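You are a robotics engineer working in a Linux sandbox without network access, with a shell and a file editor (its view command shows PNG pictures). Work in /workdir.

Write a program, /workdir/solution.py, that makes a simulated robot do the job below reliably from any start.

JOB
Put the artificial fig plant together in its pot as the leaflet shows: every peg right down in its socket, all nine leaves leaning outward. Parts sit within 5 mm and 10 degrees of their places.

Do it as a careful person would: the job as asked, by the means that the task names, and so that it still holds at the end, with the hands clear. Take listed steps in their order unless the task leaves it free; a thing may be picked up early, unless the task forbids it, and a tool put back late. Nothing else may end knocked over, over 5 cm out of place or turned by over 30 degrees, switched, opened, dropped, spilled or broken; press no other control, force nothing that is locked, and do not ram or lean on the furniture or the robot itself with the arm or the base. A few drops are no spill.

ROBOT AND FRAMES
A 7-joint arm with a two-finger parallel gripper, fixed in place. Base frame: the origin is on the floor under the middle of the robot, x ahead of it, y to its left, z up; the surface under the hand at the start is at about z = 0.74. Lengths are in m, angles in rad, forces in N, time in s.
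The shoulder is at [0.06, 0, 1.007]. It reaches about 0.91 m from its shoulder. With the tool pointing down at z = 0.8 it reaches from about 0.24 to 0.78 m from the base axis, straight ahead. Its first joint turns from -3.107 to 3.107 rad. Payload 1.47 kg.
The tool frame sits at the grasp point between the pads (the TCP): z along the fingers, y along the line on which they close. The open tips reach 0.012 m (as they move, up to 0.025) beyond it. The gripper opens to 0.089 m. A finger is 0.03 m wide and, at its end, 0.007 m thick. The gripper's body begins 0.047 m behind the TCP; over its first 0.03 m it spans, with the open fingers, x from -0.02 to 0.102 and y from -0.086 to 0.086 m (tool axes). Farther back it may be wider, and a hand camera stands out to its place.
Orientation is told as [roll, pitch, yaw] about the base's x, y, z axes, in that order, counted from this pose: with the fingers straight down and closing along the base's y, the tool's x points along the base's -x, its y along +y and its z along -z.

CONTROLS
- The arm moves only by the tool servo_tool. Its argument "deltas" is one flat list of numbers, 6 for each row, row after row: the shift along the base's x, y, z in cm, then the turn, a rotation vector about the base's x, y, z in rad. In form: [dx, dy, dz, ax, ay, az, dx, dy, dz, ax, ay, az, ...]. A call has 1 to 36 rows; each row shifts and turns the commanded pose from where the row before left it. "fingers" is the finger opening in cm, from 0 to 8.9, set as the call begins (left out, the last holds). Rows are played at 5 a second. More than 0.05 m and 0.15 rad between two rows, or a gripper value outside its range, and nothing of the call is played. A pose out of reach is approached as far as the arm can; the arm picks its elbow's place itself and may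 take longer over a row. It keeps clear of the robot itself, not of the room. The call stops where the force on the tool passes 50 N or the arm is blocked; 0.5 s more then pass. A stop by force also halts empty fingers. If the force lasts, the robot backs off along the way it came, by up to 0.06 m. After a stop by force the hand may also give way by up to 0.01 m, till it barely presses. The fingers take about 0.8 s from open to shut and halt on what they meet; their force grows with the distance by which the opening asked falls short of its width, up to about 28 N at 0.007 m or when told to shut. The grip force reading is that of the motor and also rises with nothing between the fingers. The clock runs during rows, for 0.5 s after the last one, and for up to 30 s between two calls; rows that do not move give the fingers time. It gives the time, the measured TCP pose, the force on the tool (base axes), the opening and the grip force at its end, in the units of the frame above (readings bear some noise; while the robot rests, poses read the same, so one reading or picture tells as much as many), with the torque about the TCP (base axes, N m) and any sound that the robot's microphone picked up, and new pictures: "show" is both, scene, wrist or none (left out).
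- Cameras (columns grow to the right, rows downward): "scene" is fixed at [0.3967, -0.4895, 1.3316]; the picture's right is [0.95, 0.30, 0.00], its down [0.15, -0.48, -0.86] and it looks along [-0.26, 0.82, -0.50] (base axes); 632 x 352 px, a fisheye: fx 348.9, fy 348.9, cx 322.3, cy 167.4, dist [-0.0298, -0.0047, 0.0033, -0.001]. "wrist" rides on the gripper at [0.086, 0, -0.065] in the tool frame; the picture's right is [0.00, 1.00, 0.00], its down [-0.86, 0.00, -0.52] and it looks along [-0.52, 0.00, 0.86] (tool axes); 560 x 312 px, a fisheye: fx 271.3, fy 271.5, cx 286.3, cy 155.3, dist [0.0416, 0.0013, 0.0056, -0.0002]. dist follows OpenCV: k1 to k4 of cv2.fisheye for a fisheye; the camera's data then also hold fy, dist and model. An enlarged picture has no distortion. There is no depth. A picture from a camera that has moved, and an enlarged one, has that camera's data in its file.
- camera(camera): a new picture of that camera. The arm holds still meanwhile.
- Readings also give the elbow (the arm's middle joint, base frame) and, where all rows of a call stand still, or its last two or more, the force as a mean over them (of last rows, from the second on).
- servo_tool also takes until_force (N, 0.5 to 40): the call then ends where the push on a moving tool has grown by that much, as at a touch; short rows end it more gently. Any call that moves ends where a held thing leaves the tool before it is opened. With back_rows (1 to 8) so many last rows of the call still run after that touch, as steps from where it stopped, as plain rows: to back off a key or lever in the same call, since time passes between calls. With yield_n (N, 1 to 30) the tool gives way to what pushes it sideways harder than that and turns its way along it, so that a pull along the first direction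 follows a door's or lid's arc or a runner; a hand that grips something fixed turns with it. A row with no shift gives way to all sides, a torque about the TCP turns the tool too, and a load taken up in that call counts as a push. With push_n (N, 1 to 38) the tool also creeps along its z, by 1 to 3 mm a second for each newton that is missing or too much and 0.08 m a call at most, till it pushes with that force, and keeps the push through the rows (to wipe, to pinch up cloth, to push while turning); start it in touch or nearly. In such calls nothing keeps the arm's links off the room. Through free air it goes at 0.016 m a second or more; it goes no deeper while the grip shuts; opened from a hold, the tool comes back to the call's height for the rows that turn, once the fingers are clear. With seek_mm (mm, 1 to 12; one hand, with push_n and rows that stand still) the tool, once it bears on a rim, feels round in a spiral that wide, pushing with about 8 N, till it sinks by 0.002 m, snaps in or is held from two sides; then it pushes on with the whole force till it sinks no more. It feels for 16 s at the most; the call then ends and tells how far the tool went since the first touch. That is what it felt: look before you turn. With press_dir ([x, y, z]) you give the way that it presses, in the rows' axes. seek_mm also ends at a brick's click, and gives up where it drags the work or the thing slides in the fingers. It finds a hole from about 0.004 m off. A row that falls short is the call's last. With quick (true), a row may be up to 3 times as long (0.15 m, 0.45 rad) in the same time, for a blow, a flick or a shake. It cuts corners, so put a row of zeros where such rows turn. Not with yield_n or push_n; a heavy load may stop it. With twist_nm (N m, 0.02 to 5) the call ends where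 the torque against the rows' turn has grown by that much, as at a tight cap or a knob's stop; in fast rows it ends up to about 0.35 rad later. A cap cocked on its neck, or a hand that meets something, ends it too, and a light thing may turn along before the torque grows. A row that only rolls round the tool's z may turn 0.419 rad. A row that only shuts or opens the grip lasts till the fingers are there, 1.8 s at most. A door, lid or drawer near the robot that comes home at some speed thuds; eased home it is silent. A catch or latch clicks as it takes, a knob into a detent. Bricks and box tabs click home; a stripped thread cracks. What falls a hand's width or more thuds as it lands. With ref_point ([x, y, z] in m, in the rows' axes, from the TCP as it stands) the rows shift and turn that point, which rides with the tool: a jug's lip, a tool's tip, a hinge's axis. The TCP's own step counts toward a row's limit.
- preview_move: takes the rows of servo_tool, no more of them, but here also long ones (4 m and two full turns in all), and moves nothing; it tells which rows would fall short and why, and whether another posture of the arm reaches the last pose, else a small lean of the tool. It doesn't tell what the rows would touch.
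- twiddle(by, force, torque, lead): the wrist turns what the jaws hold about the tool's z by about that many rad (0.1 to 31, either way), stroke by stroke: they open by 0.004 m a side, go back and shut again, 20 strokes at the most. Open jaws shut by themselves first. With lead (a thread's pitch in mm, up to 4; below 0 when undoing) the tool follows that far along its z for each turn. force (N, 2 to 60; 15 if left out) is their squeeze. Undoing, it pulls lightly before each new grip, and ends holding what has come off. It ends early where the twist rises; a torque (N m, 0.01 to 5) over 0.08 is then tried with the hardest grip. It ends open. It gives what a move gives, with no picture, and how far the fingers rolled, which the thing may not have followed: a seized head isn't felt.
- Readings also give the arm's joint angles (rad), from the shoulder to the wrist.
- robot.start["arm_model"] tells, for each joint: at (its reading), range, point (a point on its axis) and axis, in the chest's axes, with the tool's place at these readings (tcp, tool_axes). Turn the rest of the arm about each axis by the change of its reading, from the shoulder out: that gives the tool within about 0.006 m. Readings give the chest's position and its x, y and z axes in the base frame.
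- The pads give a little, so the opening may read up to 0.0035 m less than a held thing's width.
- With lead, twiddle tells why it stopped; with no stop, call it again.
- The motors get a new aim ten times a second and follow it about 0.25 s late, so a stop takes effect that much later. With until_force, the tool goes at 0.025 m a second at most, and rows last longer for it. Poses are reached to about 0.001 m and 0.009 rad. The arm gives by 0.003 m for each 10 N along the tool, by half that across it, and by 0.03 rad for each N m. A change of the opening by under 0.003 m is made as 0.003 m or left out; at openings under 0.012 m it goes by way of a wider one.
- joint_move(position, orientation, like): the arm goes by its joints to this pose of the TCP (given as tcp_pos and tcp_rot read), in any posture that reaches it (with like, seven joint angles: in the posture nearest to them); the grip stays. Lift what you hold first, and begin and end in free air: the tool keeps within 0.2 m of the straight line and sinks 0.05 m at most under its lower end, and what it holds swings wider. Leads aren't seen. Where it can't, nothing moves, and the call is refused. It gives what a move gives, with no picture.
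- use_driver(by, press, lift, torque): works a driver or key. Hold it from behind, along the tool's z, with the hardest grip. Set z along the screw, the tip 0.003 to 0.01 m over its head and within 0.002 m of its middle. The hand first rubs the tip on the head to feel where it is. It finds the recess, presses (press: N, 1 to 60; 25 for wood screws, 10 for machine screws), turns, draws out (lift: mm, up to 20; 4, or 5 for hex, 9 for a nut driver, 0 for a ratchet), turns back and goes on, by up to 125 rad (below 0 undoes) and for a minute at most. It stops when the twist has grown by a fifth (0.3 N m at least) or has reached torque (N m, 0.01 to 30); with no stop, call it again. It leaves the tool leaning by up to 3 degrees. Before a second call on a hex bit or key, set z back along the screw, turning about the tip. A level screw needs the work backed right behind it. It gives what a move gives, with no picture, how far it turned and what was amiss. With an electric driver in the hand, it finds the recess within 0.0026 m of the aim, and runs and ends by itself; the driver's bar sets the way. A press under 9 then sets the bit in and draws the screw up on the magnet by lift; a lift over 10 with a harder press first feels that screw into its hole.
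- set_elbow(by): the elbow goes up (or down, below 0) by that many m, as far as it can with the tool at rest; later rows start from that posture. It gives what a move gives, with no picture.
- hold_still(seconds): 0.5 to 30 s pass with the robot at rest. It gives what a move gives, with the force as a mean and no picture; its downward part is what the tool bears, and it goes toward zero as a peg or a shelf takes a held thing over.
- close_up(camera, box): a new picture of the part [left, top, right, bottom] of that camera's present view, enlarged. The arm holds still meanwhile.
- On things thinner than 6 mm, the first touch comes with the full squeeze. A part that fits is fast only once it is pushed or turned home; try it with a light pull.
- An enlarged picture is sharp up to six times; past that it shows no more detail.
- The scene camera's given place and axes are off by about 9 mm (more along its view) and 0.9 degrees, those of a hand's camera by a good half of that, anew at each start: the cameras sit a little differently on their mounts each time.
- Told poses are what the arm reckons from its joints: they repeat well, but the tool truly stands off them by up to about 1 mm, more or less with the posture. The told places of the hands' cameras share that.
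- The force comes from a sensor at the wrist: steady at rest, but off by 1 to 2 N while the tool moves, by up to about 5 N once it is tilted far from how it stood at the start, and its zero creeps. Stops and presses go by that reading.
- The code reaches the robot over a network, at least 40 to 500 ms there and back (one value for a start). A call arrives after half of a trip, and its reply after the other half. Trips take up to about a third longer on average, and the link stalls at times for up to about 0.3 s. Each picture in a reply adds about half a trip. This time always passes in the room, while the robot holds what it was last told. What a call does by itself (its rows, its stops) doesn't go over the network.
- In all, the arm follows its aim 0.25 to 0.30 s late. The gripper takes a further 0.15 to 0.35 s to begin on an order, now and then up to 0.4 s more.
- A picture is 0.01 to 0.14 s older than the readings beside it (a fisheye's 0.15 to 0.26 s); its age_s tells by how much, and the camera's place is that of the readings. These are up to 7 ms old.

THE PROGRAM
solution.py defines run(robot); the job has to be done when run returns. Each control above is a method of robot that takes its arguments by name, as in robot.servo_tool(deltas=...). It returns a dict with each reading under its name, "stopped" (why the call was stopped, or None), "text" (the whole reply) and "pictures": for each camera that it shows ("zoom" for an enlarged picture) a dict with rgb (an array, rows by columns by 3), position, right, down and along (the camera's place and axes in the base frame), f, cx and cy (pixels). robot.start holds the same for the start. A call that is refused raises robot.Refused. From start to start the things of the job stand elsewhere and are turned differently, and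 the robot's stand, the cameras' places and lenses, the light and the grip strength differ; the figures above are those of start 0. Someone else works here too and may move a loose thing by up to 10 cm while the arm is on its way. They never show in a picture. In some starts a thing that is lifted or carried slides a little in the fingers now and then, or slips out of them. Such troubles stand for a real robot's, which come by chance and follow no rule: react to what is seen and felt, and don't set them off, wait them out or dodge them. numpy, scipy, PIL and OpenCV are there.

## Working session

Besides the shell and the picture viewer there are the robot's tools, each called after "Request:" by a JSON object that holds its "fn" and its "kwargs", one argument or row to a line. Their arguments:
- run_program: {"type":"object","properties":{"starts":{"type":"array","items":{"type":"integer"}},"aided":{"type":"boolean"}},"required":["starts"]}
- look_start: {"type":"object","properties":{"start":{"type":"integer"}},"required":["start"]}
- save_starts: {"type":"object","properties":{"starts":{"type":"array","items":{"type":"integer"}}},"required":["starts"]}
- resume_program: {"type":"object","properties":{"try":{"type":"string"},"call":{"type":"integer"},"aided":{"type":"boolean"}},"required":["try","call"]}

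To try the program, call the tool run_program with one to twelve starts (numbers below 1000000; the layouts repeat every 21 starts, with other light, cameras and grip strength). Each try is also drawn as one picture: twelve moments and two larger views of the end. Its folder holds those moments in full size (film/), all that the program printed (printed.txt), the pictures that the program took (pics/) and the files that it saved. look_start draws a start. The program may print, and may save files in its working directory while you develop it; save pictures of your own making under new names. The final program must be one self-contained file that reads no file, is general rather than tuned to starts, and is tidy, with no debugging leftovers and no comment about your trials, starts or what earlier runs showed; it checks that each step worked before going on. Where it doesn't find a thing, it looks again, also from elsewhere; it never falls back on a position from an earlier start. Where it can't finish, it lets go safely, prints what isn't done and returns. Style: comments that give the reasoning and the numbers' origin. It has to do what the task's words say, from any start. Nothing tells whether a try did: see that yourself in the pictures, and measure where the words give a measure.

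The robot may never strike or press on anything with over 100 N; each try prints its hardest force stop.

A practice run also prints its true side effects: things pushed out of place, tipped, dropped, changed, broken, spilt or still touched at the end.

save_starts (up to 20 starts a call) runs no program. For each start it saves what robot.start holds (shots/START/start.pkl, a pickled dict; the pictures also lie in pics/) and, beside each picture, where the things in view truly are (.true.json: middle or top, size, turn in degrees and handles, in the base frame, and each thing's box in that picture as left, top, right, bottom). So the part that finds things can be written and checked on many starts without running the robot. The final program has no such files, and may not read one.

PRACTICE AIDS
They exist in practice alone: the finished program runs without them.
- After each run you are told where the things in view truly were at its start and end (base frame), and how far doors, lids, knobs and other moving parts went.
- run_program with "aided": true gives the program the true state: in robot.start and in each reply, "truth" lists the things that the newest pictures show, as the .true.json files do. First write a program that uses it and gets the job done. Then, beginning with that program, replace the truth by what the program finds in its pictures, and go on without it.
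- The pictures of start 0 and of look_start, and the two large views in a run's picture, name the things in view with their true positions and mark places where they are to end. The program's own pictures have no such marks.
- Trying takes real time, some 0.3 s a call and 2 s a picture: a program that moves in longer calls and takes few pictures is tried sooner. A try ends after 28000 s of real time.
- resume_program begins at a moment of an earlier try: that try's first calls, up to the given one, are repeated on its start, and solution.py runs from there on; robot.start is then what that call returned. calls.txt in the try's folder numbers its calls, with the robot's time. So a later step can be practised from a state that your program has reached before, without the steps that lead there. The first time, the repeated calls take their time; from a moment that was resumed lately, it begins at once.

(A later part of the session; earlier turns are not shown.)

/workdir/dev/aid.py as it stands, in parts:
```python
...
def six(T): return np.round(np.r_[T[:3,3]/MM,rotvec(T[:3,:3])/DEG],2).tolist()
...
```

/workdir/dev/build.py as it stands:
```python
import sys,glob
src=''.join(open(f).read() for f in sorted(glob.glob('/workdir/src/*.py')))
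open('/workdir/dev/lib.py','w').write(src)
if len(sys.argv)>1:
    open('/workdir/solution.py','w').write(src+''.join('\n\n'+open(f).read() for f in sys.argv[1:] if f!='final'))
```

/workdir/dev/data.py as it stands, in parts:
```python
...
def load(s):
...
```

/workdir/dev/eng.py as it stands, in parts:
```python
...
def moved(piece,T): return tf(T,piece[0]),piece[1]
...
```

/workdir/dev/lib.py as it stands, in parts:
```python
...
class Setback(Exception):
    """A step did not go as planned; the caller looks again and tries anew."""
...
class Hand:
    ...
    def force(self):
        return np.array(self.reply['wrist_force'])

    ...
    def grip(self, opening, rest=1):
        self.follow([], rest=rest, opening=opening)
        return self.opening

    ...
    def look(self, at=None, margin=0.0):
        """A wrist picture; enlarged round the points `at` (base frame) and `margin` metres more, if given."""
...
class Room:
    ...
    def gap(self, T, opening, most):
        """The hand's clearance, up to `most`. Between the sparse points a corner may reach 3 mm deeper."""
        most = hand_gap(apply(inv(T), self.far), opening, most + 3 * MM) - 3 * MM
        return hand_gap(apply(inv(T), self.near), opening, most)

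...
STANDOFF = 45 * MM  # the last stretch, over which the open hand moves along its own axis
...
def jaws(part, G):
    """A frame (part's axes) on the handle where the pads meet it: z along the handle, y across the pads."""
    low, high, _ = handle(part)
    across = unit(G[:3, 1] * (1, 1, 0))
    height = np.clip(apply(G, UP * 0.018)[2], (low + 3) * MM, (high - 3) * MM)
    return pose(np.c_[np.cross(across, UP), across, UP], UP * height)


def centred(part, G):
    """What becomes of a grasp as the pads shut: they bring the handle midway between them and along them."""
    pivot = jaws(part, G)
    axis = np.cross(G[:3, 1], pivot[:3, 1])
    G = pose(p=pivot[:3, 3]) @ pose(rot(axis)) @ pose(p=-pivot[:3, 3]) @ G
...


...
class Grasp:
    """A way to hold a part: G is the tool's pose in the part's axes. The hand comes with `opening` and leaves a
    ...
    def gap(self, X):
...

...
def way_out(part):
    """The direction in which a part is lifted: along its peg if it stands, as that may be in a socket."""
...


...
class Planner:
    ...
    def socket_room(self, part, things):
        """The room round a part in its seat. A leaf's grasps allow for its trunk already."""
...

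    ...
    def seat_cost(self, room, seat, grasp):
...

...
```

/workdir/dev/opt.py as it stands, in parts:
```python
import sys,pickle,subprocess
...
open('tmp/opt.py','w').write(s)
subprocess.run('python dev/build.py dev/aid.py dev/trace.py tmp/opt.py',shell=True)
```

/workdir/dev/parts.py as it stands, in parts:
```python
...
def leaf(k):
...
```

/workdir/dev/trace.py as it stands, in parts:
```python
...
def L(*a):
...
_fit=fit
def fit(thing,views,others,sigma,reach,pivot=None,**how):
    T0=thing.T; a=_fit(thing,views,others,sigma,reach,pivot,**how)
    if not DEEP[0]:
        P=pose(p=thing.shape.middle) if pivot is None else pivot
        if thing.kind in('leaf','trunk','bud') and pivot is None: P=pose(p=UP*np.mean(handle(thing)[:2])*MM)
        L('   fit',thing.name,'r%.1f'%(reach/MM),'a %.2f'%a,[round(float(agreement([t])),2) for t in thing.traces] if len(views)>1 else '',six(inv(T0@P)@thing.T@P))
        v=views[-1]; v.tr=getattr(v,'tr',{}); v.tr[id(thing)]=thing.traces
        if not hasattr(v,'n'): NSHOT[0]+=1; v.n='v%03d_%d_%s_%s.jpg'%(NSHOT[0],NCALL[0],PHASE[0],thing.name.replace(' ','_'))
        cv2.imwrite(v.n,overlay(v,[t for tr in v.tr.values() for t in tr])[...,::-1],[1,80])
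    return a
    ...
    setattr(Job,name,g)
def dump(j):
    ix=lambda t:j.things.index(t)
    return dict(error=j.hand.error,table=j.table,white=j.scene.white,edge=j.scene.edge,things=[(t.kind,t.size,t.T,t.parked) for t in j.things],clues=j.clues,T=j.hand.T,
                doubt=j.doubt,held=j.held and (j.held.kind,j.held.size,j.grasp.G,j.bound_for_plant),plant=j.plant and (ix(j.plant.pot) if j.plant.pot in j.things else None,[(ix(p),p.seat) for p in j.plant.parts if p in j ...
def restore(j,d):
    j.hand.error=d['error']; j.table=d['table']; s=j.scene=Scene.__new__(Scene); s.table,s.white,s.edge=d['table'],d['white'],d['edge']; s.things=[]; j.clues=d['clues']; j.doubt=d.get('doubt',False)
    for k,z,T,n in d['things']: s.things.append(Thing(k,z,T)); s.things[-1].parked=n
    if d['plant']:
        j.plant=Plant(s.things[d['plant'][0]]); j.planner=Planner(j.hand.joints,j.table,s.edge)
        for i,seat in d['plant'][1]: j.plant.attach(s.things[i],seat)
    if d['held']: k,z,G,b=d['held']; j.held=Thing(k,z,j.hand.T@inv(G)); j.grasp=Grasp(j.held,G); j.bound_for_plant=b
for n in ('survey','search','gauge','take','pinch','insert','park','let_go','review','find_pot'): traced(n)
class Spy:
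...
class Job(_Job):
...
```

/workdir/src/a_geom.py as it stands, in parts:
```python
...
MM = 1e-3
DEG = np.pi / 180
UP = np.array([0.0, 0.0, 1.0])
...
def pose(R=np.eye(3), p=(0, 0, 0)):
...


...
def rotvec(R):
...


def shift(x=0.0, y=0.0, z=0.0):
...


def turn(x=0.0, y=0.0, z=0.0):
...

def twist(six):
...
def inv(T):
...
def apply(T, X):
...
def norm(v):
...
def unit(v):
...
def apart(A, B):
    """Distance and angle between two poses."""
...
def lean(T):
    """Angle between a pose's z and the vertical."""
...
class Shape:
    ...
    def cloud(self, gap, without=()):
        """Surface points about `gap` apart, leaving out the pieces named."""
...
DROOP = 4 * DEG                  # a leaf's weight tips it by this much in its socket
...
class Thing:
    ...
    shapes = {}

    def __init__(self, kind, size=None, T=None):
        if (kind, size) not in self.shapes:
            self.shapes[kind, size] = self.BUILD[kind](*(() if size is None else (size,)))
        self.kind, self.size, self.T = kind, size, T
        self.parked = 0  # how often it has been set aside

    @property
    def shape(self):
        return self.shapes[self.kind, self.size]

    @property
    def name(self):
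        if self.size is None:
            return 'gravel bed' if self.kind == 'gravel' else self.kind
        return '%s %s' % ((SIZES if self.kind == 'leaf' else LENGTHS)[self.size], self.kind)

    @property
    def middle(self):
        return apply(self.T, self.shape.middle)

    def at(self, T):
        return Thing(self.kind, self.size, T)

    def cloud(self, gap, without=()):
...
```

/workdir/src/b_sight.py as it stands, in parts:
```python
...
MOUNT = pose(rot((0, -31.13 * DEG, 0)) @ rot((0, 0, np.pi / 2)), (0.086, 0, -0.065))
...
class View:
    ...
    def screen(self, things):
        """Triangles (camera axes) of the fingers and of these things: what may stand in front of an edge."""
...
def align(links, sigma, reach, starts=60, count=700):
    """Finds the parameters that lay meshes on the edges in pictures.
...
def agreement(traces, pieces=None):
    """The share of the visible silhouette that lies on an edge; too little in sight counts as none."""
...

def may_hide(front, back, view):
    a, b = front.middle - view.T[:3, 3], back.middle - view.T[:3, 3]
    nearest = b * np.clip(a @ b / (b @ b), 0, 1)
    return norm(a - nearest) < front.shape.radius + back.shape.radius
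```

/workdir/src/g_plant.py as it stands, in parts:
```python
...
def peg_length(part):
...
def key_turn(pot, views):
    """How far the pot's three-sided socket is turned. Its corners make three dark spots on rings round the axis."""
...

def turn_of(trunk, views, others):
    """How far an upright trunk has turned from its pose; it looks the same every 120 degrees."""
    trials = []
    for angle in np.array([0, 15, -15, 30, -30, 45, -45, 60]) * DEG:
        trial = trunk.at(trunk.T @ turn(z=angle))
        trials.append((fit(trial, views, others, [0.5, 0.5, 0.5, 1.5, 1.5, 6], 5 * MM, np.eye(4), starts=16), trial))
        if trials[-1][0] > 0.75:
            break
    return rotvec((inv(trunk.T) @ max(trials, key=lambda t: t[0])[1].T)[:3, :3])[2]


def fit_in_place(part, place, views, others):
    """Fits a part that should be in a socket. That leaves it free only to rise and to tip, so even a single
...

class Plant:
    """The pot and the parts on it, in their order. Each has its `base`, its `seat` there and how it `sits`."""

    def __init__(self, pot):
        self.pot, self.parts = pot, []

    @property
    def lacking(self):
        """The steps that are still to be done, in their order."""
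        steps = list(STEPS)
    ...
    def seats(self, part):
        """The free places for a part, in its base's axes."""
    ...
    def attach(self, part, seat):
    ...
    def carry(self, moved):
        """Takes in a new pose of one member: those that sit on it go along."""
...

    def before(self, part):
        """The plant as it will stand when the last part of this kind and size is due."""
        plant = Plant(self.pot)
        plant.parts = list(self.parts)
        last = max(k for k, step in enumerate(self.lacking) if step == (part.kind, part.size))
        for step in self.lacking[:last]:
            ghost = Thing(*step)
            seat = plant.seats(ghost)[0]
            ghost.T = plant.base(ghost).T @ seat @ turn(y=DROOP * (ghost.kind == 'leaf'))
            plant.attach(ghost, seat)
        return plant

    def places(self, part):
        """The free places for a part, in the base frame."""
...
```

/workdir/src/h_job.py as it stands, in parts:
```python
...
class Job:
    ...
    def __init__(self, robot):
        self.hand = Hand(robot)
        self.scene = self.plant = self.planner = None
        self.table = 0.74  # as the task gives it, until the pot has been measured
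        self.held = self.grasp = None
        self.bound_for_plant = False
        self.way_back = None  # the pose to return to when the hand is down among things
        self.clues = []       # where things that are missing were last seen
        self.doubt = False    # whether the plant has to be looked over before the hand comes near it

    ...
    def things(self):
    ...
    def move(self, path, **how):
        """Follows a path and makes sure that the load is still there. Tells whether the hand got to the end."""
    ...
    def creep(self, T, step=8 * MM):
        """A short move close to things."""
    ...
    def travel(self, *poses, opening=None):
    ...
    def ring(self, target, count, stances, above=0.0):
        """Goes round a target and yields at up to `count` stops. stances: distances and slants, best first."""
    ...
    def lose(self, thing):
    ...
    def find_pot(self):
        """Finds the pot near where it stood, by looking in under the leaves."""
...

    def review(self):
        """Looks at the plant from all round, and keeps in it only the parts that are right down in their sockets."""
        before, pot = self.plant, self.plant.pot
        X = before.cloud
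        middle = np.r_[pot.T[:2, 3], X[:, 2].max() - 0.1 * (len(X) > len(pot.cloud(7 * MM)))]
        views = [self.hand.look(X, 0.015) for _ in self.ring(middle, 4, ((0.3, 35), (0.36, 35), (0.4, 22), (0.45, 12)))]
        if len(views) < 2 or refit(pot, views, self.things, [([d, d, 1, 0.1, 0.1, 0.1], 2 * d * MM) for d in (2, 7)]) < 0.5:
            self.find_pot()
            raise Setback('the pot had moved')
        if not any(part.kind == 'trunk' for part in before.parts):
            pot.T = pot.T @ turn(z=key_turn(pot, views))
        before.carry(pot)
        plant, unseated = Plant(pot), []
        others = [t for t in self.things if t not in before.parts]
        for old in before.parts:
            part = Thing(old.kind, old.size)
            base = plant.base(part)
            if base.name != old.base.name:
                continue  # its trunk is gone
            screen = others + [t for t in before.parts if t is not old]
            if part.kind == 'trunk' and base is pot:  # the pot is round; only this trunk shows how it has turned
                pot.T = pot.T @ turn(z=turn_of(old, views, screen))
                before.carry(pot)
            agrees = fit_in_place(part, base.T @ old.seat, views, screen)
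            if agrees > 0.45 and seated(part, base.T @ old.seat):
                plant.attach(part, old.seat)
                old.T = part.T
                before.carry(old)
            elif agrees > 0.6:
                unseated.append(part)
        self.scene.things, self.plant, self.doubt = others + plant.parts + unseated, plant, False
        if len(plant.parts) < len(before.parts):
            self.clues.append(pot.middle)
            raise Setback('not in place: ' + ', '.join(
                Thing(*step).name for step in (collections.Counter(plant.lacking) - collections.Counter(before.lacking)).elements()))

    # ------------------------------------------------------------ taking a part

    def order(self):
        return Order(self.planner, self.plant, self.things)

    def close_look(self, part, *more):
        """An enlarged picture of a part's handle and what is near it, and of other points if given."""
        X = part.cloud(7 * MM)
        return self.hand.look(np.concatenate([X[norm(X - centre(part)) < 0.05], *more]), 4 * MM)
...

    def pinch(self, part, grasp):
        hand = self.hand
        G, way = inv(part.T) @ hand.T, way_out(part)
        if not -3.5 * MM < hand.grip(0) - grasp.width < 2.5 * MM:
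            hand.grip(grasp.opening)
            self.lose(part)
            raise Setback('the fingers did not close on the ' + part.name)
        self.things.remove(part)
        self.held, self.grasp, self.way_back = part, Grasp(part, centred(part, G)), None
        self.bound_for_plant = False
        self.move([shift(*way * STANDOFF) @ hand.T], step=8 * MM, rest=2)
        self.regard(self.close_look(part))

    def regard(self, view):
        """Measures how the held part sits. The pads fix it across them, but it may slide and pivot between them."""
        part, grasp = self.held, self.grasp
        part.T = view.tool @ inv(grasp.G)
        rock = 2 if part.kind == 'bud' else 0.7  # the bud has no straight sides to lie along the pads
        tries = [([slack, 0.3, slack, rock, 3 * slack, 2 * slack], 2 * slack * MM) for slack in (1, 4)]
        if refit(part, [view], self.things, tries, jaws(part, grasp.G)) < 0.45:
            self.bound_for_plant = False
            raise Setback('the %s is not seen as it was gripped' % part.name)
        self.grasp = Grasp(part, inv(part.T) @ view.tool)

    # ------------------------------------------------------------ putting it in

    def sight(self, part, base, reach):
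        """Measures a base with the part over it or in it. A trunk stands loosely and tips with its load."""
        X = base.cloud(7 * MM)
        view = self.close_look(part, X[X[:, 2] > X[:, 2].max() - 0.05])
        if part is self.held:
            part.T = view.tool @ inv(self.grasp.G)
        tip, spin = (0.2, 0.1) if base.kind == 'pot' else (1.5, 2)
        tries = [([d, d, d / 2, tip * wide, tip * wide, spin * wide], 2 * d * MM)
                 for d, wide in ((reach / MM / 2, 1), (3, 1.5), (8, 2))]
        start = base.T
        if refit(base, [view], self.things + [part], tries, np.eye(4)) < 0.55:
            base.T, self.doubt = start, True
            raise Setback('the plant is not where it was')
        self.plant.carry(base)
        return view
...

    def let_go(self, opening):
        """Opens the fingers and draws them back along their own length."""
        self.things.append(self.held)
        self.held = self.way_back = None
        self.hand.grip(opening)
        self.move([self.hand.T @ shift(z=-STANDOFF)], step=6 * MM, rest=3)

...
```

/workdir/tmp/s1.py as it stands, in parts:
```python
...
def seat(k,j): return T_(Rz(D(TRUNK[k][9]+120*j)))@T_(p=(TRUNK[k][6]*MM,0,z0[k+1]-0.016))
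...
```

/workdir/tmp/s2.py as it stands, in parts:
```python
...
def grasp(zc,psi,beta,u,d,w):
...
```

View /workdir/tmp/a.png

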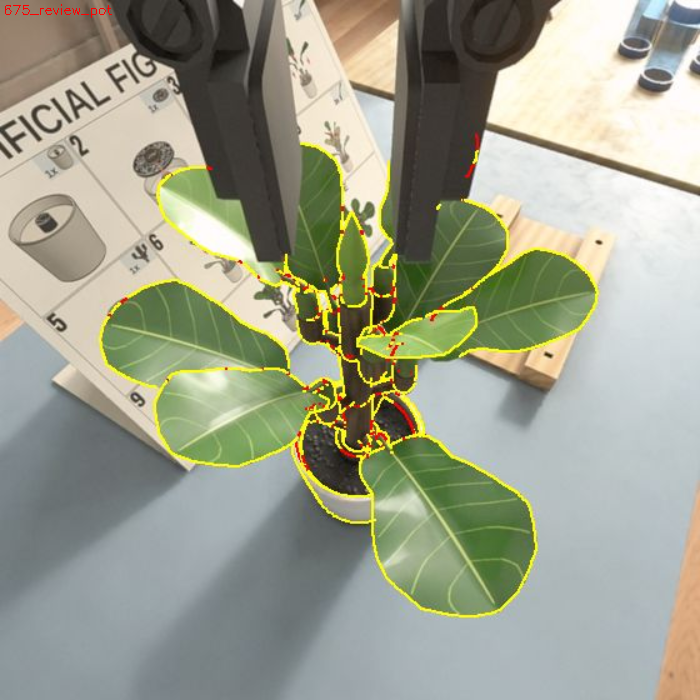

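```bash
cd /workdir && python - <<'EOF'
def sub(path, old, new, count=1):
    s=open(path).read(); assert old in s, (path, old[:60]); open(path,'w').write(s.replace(old,new,count))
def between(path, a, b, new):
    s=open(path).read(); i=s.index(a); j=s.index(b,i); open(path,'w').write(s[:i]+new+s[j:])

between('src/b_sight.py','def fit(','def may_hide(','''def fit(thing, views, others, sigma, reach, pivot=None, riders=(), **how):
    """Moves a thing's pose onto its outline in the views, and returns the agreement.

    sigma: shifts (mm) and turns (degrees) that are likely, along and about the axes of `pivot` (a pose in
    the thing's axes; its middle if left out). riders: things on it, whose outlines count too; they are not moved.
    """
    pivot = pose(p=thing.shape.middle) if pivot is None else pivot
    before = thing.T @ pivot
    links = [(view, piece.shape, lambda x, C=inv(view.T) @ before, after=inv(before) @ piece.T: C @ twist(x) @ after,
              view.screen([t for t in others if t is not piece and may_hide(t, piece, view)]))
             for view in views for piece in [thing, *riders]]
    x, thing.traces = align(links, np.multiply(sigma, [MM] * 3 + [DEG] * 3), reach, **how)
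    thing.T = before @ twist(x) @ inv(pivot)
    return agreement(thing.traces)


def refit(thing, views, others, tries, pivot=None):
    """Like fit, with ever wider tries (sigma, reach) until one agrees well. A wider one has to be clearly better."""
    start, results = thing.T, []
    for sigma, reach in tries:
        thing.T = start
        results.append((fit(thing, views, others, sigma, reach, pivot), thing.T))
        if results[-1][0] > 0.8:
            break
    agrees, thing.T = results[np.argmax([a - 0.08 * k for k, (a, _) in enumerate(results)])]
    return agrees


''')
sub('src/a_geom.py','''        self.parked = 0  # how often it has been set aside
''','''        self.parked = 0  # how often it has been set aside
        self.base = self.seat = None  # the thing that takes its peg, and its place in that thing's axes
''')
sub('src/a_geom.py','''    def at(self, T):''','''    @property
    def place(self):
        return self.base.T @ self.seat

    def at(self, T):''')
between('src/g_plant.py','def turn_of(','class Plant','''def fit_in_place(part, views, others):
    """Fits a part that should be in its socket. That leaves it free only to rise and to tip, so even a single
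    picture tells its height."""
    part.T = part.place @ turn(y=DROOP * (part.kind == 'leaf'))
    side = 0.8 if part.kind == 'gravel' else 0.2
    return refit(part, views, others, [([side, side, 1, 1.5, 2, 1.5], 3 * MM), ([side, side, 6, 3, 4, 3], 10 * MM)],
                 np.eye(4))


def seated(part, within):
    """Whether a part is right down in its socket, and turned by less than the task's 10 degrees."""
    off = inv(part.place) @ part.T
    angle = lean(off) if part.kind in ('gravel', 'bud') else norm(rotvec(off[:3, :3]))
    return off[2, 3] < within and norm(off[:2, 3]) < within and angle < 9.5 * DEG


''')
sub('src/g_plant.py','''    """The pot and the parts on it, in their order. Each has its `base`, its `seat` there and how it `sits`."""''','''    """The pot and the parts on it, in their order. Each has its pose in its base's axes as `sits`."""''')
sub('src/g_plant.py','''    def before(self, part):''','''    def on(self, base):
        """All that stands on a member."""
        return [above for part in self.parts if part.base is base for above in [part] + self.on(part)]

    def measure(self, views, things):
        """Takes in how the pot is turned and how the trunks lean. The leaves show that better than they do."""
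        trunks = [part for part in self.parts if part.kind == 'trunk']
        if not trunks:
            self.pot.T = self.pot.T @ turn(z=key_turn(self.pot, views))
            return self.carry(self.pot)
        start, trials = self.pot.T, []
        for angle in np.array([0, 15, -15, 30, -30, 45, -45, 60]) * DEG:  # it looks the same every 120 degrees
            self.pot.T = start @ turn(z=angle)
            self.carry(self.pot)
            agrees = fit(self.pot, views, things, [0.5, 0.5, 0.5, 0.1, 0.1, 6], 10 * MM, np.eye(4), self.parts,
                         starts=16, count=150)
            trials.append((agrees, self.pot.T))
            if agrees > 0.7:
                break
        self.pot.T = max(trials, key=lambda trial: trial[0])[1]
        self.carry(self.pot)
        for trunk in trunks:
            fit(trunk, views, things, [0.5, 0.5, 1, 2, 2, 2], 6 * MM, np.eye(4),
                [leaf for leaf in self.on(trunk) if leaf.kind == 'leaf' and leaf.base is trunk], starts=16, count=300)
            self.carry(trunk)

    def before(self, part):''')
between('src/h_job.py','    def review(self):','    # ------------------------------------------------------------ taking a part','''    def review(self):
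        """Looks at the plant from all round, and keeps in it only the parts that are down in their sockets."""
        plant, pot, X = self.plant, self.plant.pot, self.plant.cloud
        middle = np.r_[pot.T[:2, 3], max(X[:, 2].max() - 0.1, pot.middle[2])]
        stances = (0.3, 35), (0.36, 35), (0.4, 22), (0.45, 12)
        views = [self.hand.look(X, 0.015) for _ in self.ring(middle, 4, stances)]
        tries = [([d, d, 1, 0.1, 0.1, 0.1], 2 * d * MM) for d in (2, 7)]
        if len(views) < 2 or refit(pot, views, self.things, tries) < 0.5:
            self.find_pot()
            raise Setback('the pot had moved')
        plant.measure(views, self.things)
        self.doubt, astray = False, []
        for part in plant.parts[::-1]:
            if plant.on(part) or part.kind == 'gravel' and plant.parts[1:]:
                continue  # what stands on it shows that it is in place
            agrees = fit_in_place(part, views, self.things)
            if agrees > 0.45 and seated(part, 3 * MM):  # from this far, heights are good to 1 mm
                plant.carry(part)
                continue
            plant.parts.remove(part)
            astray.append(part.name)
            if agrees < 0.6:
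                self.lose(part)
        if astray:
            raise Setback('not in place: ' + ', '.join(astray))

''')
between('src/h_job.py','    def pinch(self','    def let_go(','''    def pinch(self, part, grasp):
        hand = self.hand
        G, way = inv(part.T) @ hand.T, way_out(part)
        if not -3.5 * MM < hand.grip(0) - grasp.width < 2.5 * MM:
            hand.grip(grasp.opening)
            self.lose(part)
            raise Setback('the fingers did not close on the ' + part.name)
        self.things.remove(part)
        self.held, self.way_back, self.bound_for_plant = part, None, False
        self.grasp = self.gripped = Grasp(part, centred(part, G))
        self.move([shift(*way * STANDOFF) @ hand.T], step=8 * MM, rest=2)
        self.regard(self.close_look(part))

    def regard(self, view):
        """Measures how the held part sits; it may slide and pivot between the pads. One picture hardly tells
        its distance, so that is kept as it was gripped unless the part has plainly moved."""
        part, G = self.held, self.gripped.G
        view = copy.copy(view)
        view.opening -= 1.6 * MM  # next to the pads their shadow hides the part's edges
        part.T = view.tool @ inv(G)
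        pivot = jaws(part, G)
        sight = pivot[:3, 3] - apply(inv(part.T), view.T[:3, 3])
        pivot = pivot @ turn(y=np.arctan2(sight @ pivot[:3, 0], sight[2]))  # z along the line of sight
        tries = ([0.7, 0.3, 0.1, 1.5, 1, 1.5], 2 * MM), ([4, 0.3, 2, 4, 10, 4], 8 * MM)
        if refit(part, [view], self.things, tries, pivot) < 0.45:
            self.bound_for_plant = False
            raise Setback('the %s is not seen as it was gripped' % part.name)
        self.grasp = Grasp(part, inv(part.T) @ view.tool)
        distance, angle = apart(inv(G) @ pivot, inv(self.grasp.G) @ pivot)
        if distance > 1.5 * MM or angle > 4 * DEG:
            self.gripped = self.grasp

    # ------------------------------------------------------------ putting it in

    def sight(self, part, reach):
        """Measures a base with the part over it or in it. A trunk stands loosely and tips with its load."""
        base = part.base
        X = base.cloud(7 * MM)
        view = self.close_look(part, X[X[:, 2] > X[:, 2].max() - 0.05])
        if part is self.held:
            part.T = view.tool @ inv(self.grasp.G)
        tip, spin = (0.2, 0.1) if base.kind == 'pot' else (1.5, 2)
        tries = [([d, d, d / 2, tip * wide, tip * wide, spin * wide], 2 * d * MM)
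                 for d, wide in ((reach / MM / 2, 1), (3, 1.5), (8, 2))]
        start = base.T
        if refit(base, [view], self.things + [part], tries, np.eye(4)) < 0.55:
            base.T, self.doubt = start, True
            raise Setback('the plant is not where it was')
        self.plant.carry(base)
        return view

    def offset(self, reach):
        """Where the tip of the held part's peg is, from where it belongs and in the socket's axes."""
        part, tip = self.held, UP * -peg_length(self.held)
        self.regard(self.sight(part, reach))
        return apply(inv(part.place) @ part.T, tip) - tip

    def over_seat(self, height, nudge=(0, 0, 0)):
        """The tool's pose with the held part at a height over its seat. nudge: x and y (mm) and a tilt (degrees)."""
        tip = shift(z=-peg_length(self.held))
        return (self.held.place @ shift(nudge[0] * MM, nudge[1] * MM, height)
                @ tip @ turn(y=nudge[2] * DEG) @ inv(tip) @ self.grasp.G)

    def lower(self, nudge):
        """Lines the peg up with its socket and pushes it in. Tells whether it went right down."""
        part, peg = self.held, peg_length(self.held)
        for _ in range(3):  # each move errs by about 0.4 mm; a leaf's slot takes 1.1 along and 0.7 across
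            self.creep(self.over_seat(peg + 2.5 * MM, nudge), 4 * MM)
            if (abs(self.offset(1.5 * MM)[:2] / MM - nudge[:2]) < (0.6, 0.35)).all():
                break
        # The trunks give way under the push, so it aims well past the seat and ends by force.
        for push in (5, 8, 14):
            self.move([self.over_seat(-6 * MM, nudge)], step=1.2 * MM, rest=1, until_force=push)
            height, nudge = self.offset(3 * MM)[2], (0, 0, nudge[2])
            if not MM < height < peg - 5 * MM:  # else it is in the socket, but rubbing
                break
        if abs(height - peg) < 5 * MM:
            # It stands on the socket's rim. That tells what the picture cannot: how far it is from the camera.
            sight = unit(apply(part.T, -UP * peg) - (self.hand.T @ MOUNT @ self.hand.error)[:3, 3])
            part.T = shift(*sight * np.clip((peg - height) / (sight @ part.place[:3, 2]), -8 * MM, 8 * MM)) @ part.T
            self.grasp = self.gripped = Grasp(part, inv(part.T) @ self.hand.T)
        return height < MM

    def insert(self):
        plant, part, peg = self.plant, self.held, peg_length(self.held)
        part.base, seats = plant.base(part), plant.seats(part)
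        costs = [self.planner.seat_cost(self.planner.socket_room(part.at(place), self.things), place, self.grasp)
                 for place in plant.places(part)]
        self.bound_for_plant = (plant.lacking[0] == (part.kind, part.size) and min(costs) < np.inf
                                and self.grasp.gap(self.grasp.trunk) > -1.5 * MM)
        if not self.bound_for_plant:
            raise Setback('the %s cannot go in as it is held' % part.name)
        part.seat = seats[np.argmin(costs)]
        # The first look is from over the whole plant, in case it has been moved.
        clear = max(plant.cloud[:, 2].max() + 10 * MM - part.place[2, 3], 35 * MM)
        self.travel(self.over_seat(peg + clear), self.over_seat(peg + 35 * MM))
        self.way_back = self.hand.T
        self.offset(5 * MM)
        self.creep(self.over_seat(peg + 10 * MM))
        self.offset(3 * MM)
        if not any(map(self.lower, ((0, 0, 0), (0, 0, 0), (0, 0, 4), (1.2, 0, -4), (-1.2, 0, 0), (0, 0.7, 0), (0, -0.7, 0)))):
            self.bound_for_plant = False
            raise Setback('the %s does not go in' % part.name)
        self.let_go(self.grasp.release)
        plant.attach(part, part.seat)
        self.doubt = True
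        if fit_in_place(part, [self.sight(part, 6 * MM)], self.things) > 0.55 and seated(part, 1.5 * MM):
            plant.carry(part)
            self.doubt = not plant.lacking  # the finished plant is looked over once more

''')
sub('src/h_job.py','''        self.held = self.grasp = None
''','''        self.held = self.gripped = self.grasp = None  # a part, how it was gripped and how it was last seen to sit
''')
sub('dev/trace.py',"def dump(j):","""_offset=Job.offset
def offset(self,reach):
    o=_offset(self,reach); L('   offset',np.round(o/MM,2).tolist(),'rot',np.round(six(inv(self.held.place)@self.held.T)[3:],1).tolist()); return o
Job.offset=offset
def dump(j):""")
sub('dev/trace.py',"j.grasp=Grasp(j.held,G)","j.grasp=j.gripped=Grasp(j.held,G)")
sub('dev/trace.py',"'let_go','review'","'let_go','lower','review'")
sub('dev/trace.py',"    T0=thing.T; a=_fit(thing,views,others,sigma,reach,pivot,**how)","    T0=thing.T; a=_fit(thing,views,others,sigma,reach,pivot,riders,**how)")
sub('dev/trace.py',"def fit(thing,views,others,sigma,reach,pivot=None,**how):","def fit(thing,views,others,sigma,reach,pivot=None,riders=(),**how):")
sub('dev/trace.py',"if len(views)>1 else ''","if len(views)>1 and not riders else ''")
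EOF
python dev/opt.py 99 runs/019_start1/state_638.pkl "d['doubt']=True"; tail -3 runs/019_start1/calls.txt; grep -n "^63[6-9]" runs/019_start1/calls.txt; ls runs/019_start1/*.pkl | tail -22 | tr '\n' ' '
```

```text
673 1190.1 s close_up
674 1195.0 s servo_tool
675 1195.2 s close_up
636:636 1116.1 s servo_tool
637:637 1119.0 s servo_tool
638:638 1119.1 s close_up
639:639 1127.5 s servo_tool
runs/019_start1/state_119.pkl runs/019_start1/state_138.pkl runs/019_start1/state_165.pkl runs/019_start1/state_192.pkl runs/019_start1/state_214.pkl runs/019_start1/state_242.pkl runs/019_start1/state_271.pkl runs/019_start1/state_301.pkl runs/019_start1/state_325.pkl runs/019_start1/state_354.pkl runs/019_start1/state_382.pkl runs/019_start1/state_419.pkl runs/019_start1/state_441.pkl runs/019_start1/state_469.pkl runs/019_start1/state_491.pkl runs/019_start1/state_582.pkl runs/019_start1/state_591.pkl runs/019_start1/state_610.pkl runs/019_start1/state_638.pkl runs/019_start1/state_667.pkl runs/019_start1/state_675.pkl runs/019_start1/wide.pkl 
```

```bash
cd /workdir; python dev/opt.py 3 runs/015_start1/state_110.pkl "d['doubt']=True"
```

```text
(no output)
```

Request:
{"fn": "resume_program", "kwargs": {
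  "try": "015_start1",
  "call": 110,
  "aided": true
}}

```text
start 1: the program ran to its end; ended at 312 s after 54 calls; force stops 0; side effects: none; picture: runs/020_start1/film.png
truly, at the start (base frame, m): white plant pot middle [0.496, -0.13, 0.784], turned -95.0 degrees; gravel bed middle [0.309, -0.127, 0.748], turned -119.0 degrees; long trunk piece middle [0.361, 0.007, 0.782], turned -101.0 degrees; large plastic leaf middle [0.602, 0.092, 0.744], turned 68.0 degrees; large plastic leaf middle [0.527, 0.243, 0.797], turned 0.0 degrees; large plastic leaf middle [0.608, 0.386, 0.744], turned -26.0 degrees; medium trunk piece middle [0.274, 0.224, 0.777], turned 17.0 degrees; medium plastic leaf middle [0.551, -0.346, 0.8], turned 0.0 degrees; medium plastic leaf middle [0.551, -0.426, 0.8], turned 0.0 degrees; medium plastic leaf middle [0.551, -0.506, 0.8], turned 0.0 degrees; short trunk piece middle [0.375, 0.238, 0.778], turned 153.0 degrees; small plastic leaf middle [0.394, -0.254, 0.744], turned -24.0 degrees; small plastic leaf middle [0.293, -0.345, 0.744], turned 45.0 degrees; small plastic leaf middle [0.391, -0.471, 0.759], turned -4.0 degrees; plastic bud middle [0.388, -0.522, 0.784], turned -90.0 degrees; stem holder middle [0.422, 0.243, 0.753], turned -90.0 degrees
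truly, at the end (base frame, m): white plant pot middle [0.496, -0.13, 0.784], turned -95.0 degrees; gravel bed middle [0.495, -0.13, 0.82], turned -23.0 degrees; long trunk piece middle [0.503, -0.125, 0.852], turned 25.0 degrees; large plastic leaf middle [0.42, -0.074, 0.905], turned 145.0 degrees; large plastic leaf middle [0.527, 0.243, 0.797], turned 0.0 degrees; large plastic leaf middle [0.608, 0.386, 0.744], turned -26.0 degrees; medium trunk piece middle [0.274, 0.224, 0.777], turned 17.0 degrees; medium plastic leaf middle [0.551, -0.346, 0.8], turned 0.0 degrees; medium plastic leaf middle [0.551, -0.426, 0.8], turned 0.0 degrees; medium plastic leaf middle [0.551, -0.506, 0.8], turned 0.0 degrees; short trunk piece middle [0.375, 0.238, 0.778], turned 153.0 degrees; small plastic leaf middle [0.36, 0.419, 0.744], turned 0.0 degrees; small plastic leaf middle [0.293, -0.345, 0.744], turned 45.0 degrees; small plastic leaf middle [0.391, -0.471, 0.759], turned -4.0 degrees; plastic bud middle [0.388, -0.522, 0.784], turned -90.0 degrees; leaflet middle [0.726, -0.266, 0.873], turned -91.0 degrees
lacking 11 cpu 5
```

```bash
cd /workdir; dev/lg 020 ">>|TAKE|sits|review|REVIEW|SEARCH|Error|offset|LOWER|fit.*leaf r2" 200
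```

```text
 217.0 #111 REVIEW
 234.6 #119 reviewed gravel bed [-0.1,0.8,1.0,0.3,-0.4,0.2]; long trunk [-0.0,0.0,-0.4,0.0,0.0,0.4];
 234.6 #119 >> The long trunk is in.
 234.6 #119 TAKE small leaf [ 0.357 -0.237 0.75 ] tilt 62 False
 248.7 #126 fit small leaf r2.0 a 0.97 [0.97,0.98] [0.08,0.21,-0.19,0.06,-0.0,-0.01]
 254.8 #131 fit small leaf r2.0 a 0.97 [-0.03,0.06,-0.01,-0.48,0.4,0.72]
 263.0 #133 fit small leaf r2.0 a 0.97 [0.03,0.02,-0.0,-0.46,0.4,0.72]
 271.7 #138 TAKE large leaf [0.578 0.034 0.752] tilt 41 True
 283.8 #145 fit large leaf r2.0 a 0.97 [0.96,0.99] [0.36,-0.22,-0.26,-0.03,-0.11,0.04]
 292.9 #153 fit large leaf r2.0 a 0.97 [-0.05,0.04,-0.03,-0.4,-0.39,0.53]
 298.5 #155 fit large leaf r2.0 a 0.92 [0.08,0.03,-0.02,-0.56,0.29,0.49]
 298.5 #155 offset [-0.17,-0.91,50.49] rot [0.1,0.6,0.0]
 301.1 #157 fit large leaf r2.0 a 0.95 [0.04,0.03,-0.01,-0.76,0.31,0.46]
 301.1 #157 offset [0.44,0.05,24.79] rot [-0.2,0.0,0.2]
 301.1 #157 LOWER (0,0,0)
 303.0 #159 fit large leaf r2.0 a 0.92 [-0.01,-0.0,-0.02,-0.71,0.09,0.38]
 303.0 #159 offset [0.19,0.22,17.46] rot [0.2,-0.1,0.3]
 307.6 #161 fit large leaf r2.0 a 0.91 [-0.16,-0.03,0.0,-0.08,-0.15,0.18]
 307.6 #161 offset [1.06,-0.39,-0.1] rot [-0.7,-0.6,-1.2]
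 312.0 #164 sits large leaf [0.03,-0.11,0.28,0.17,3.96,-0.04] lean 6.6
 312.0 #164 >> The large leaf is in.
```

```bash
cd /workdir; python dev/opt.py 99
```

```text
(no output)
```

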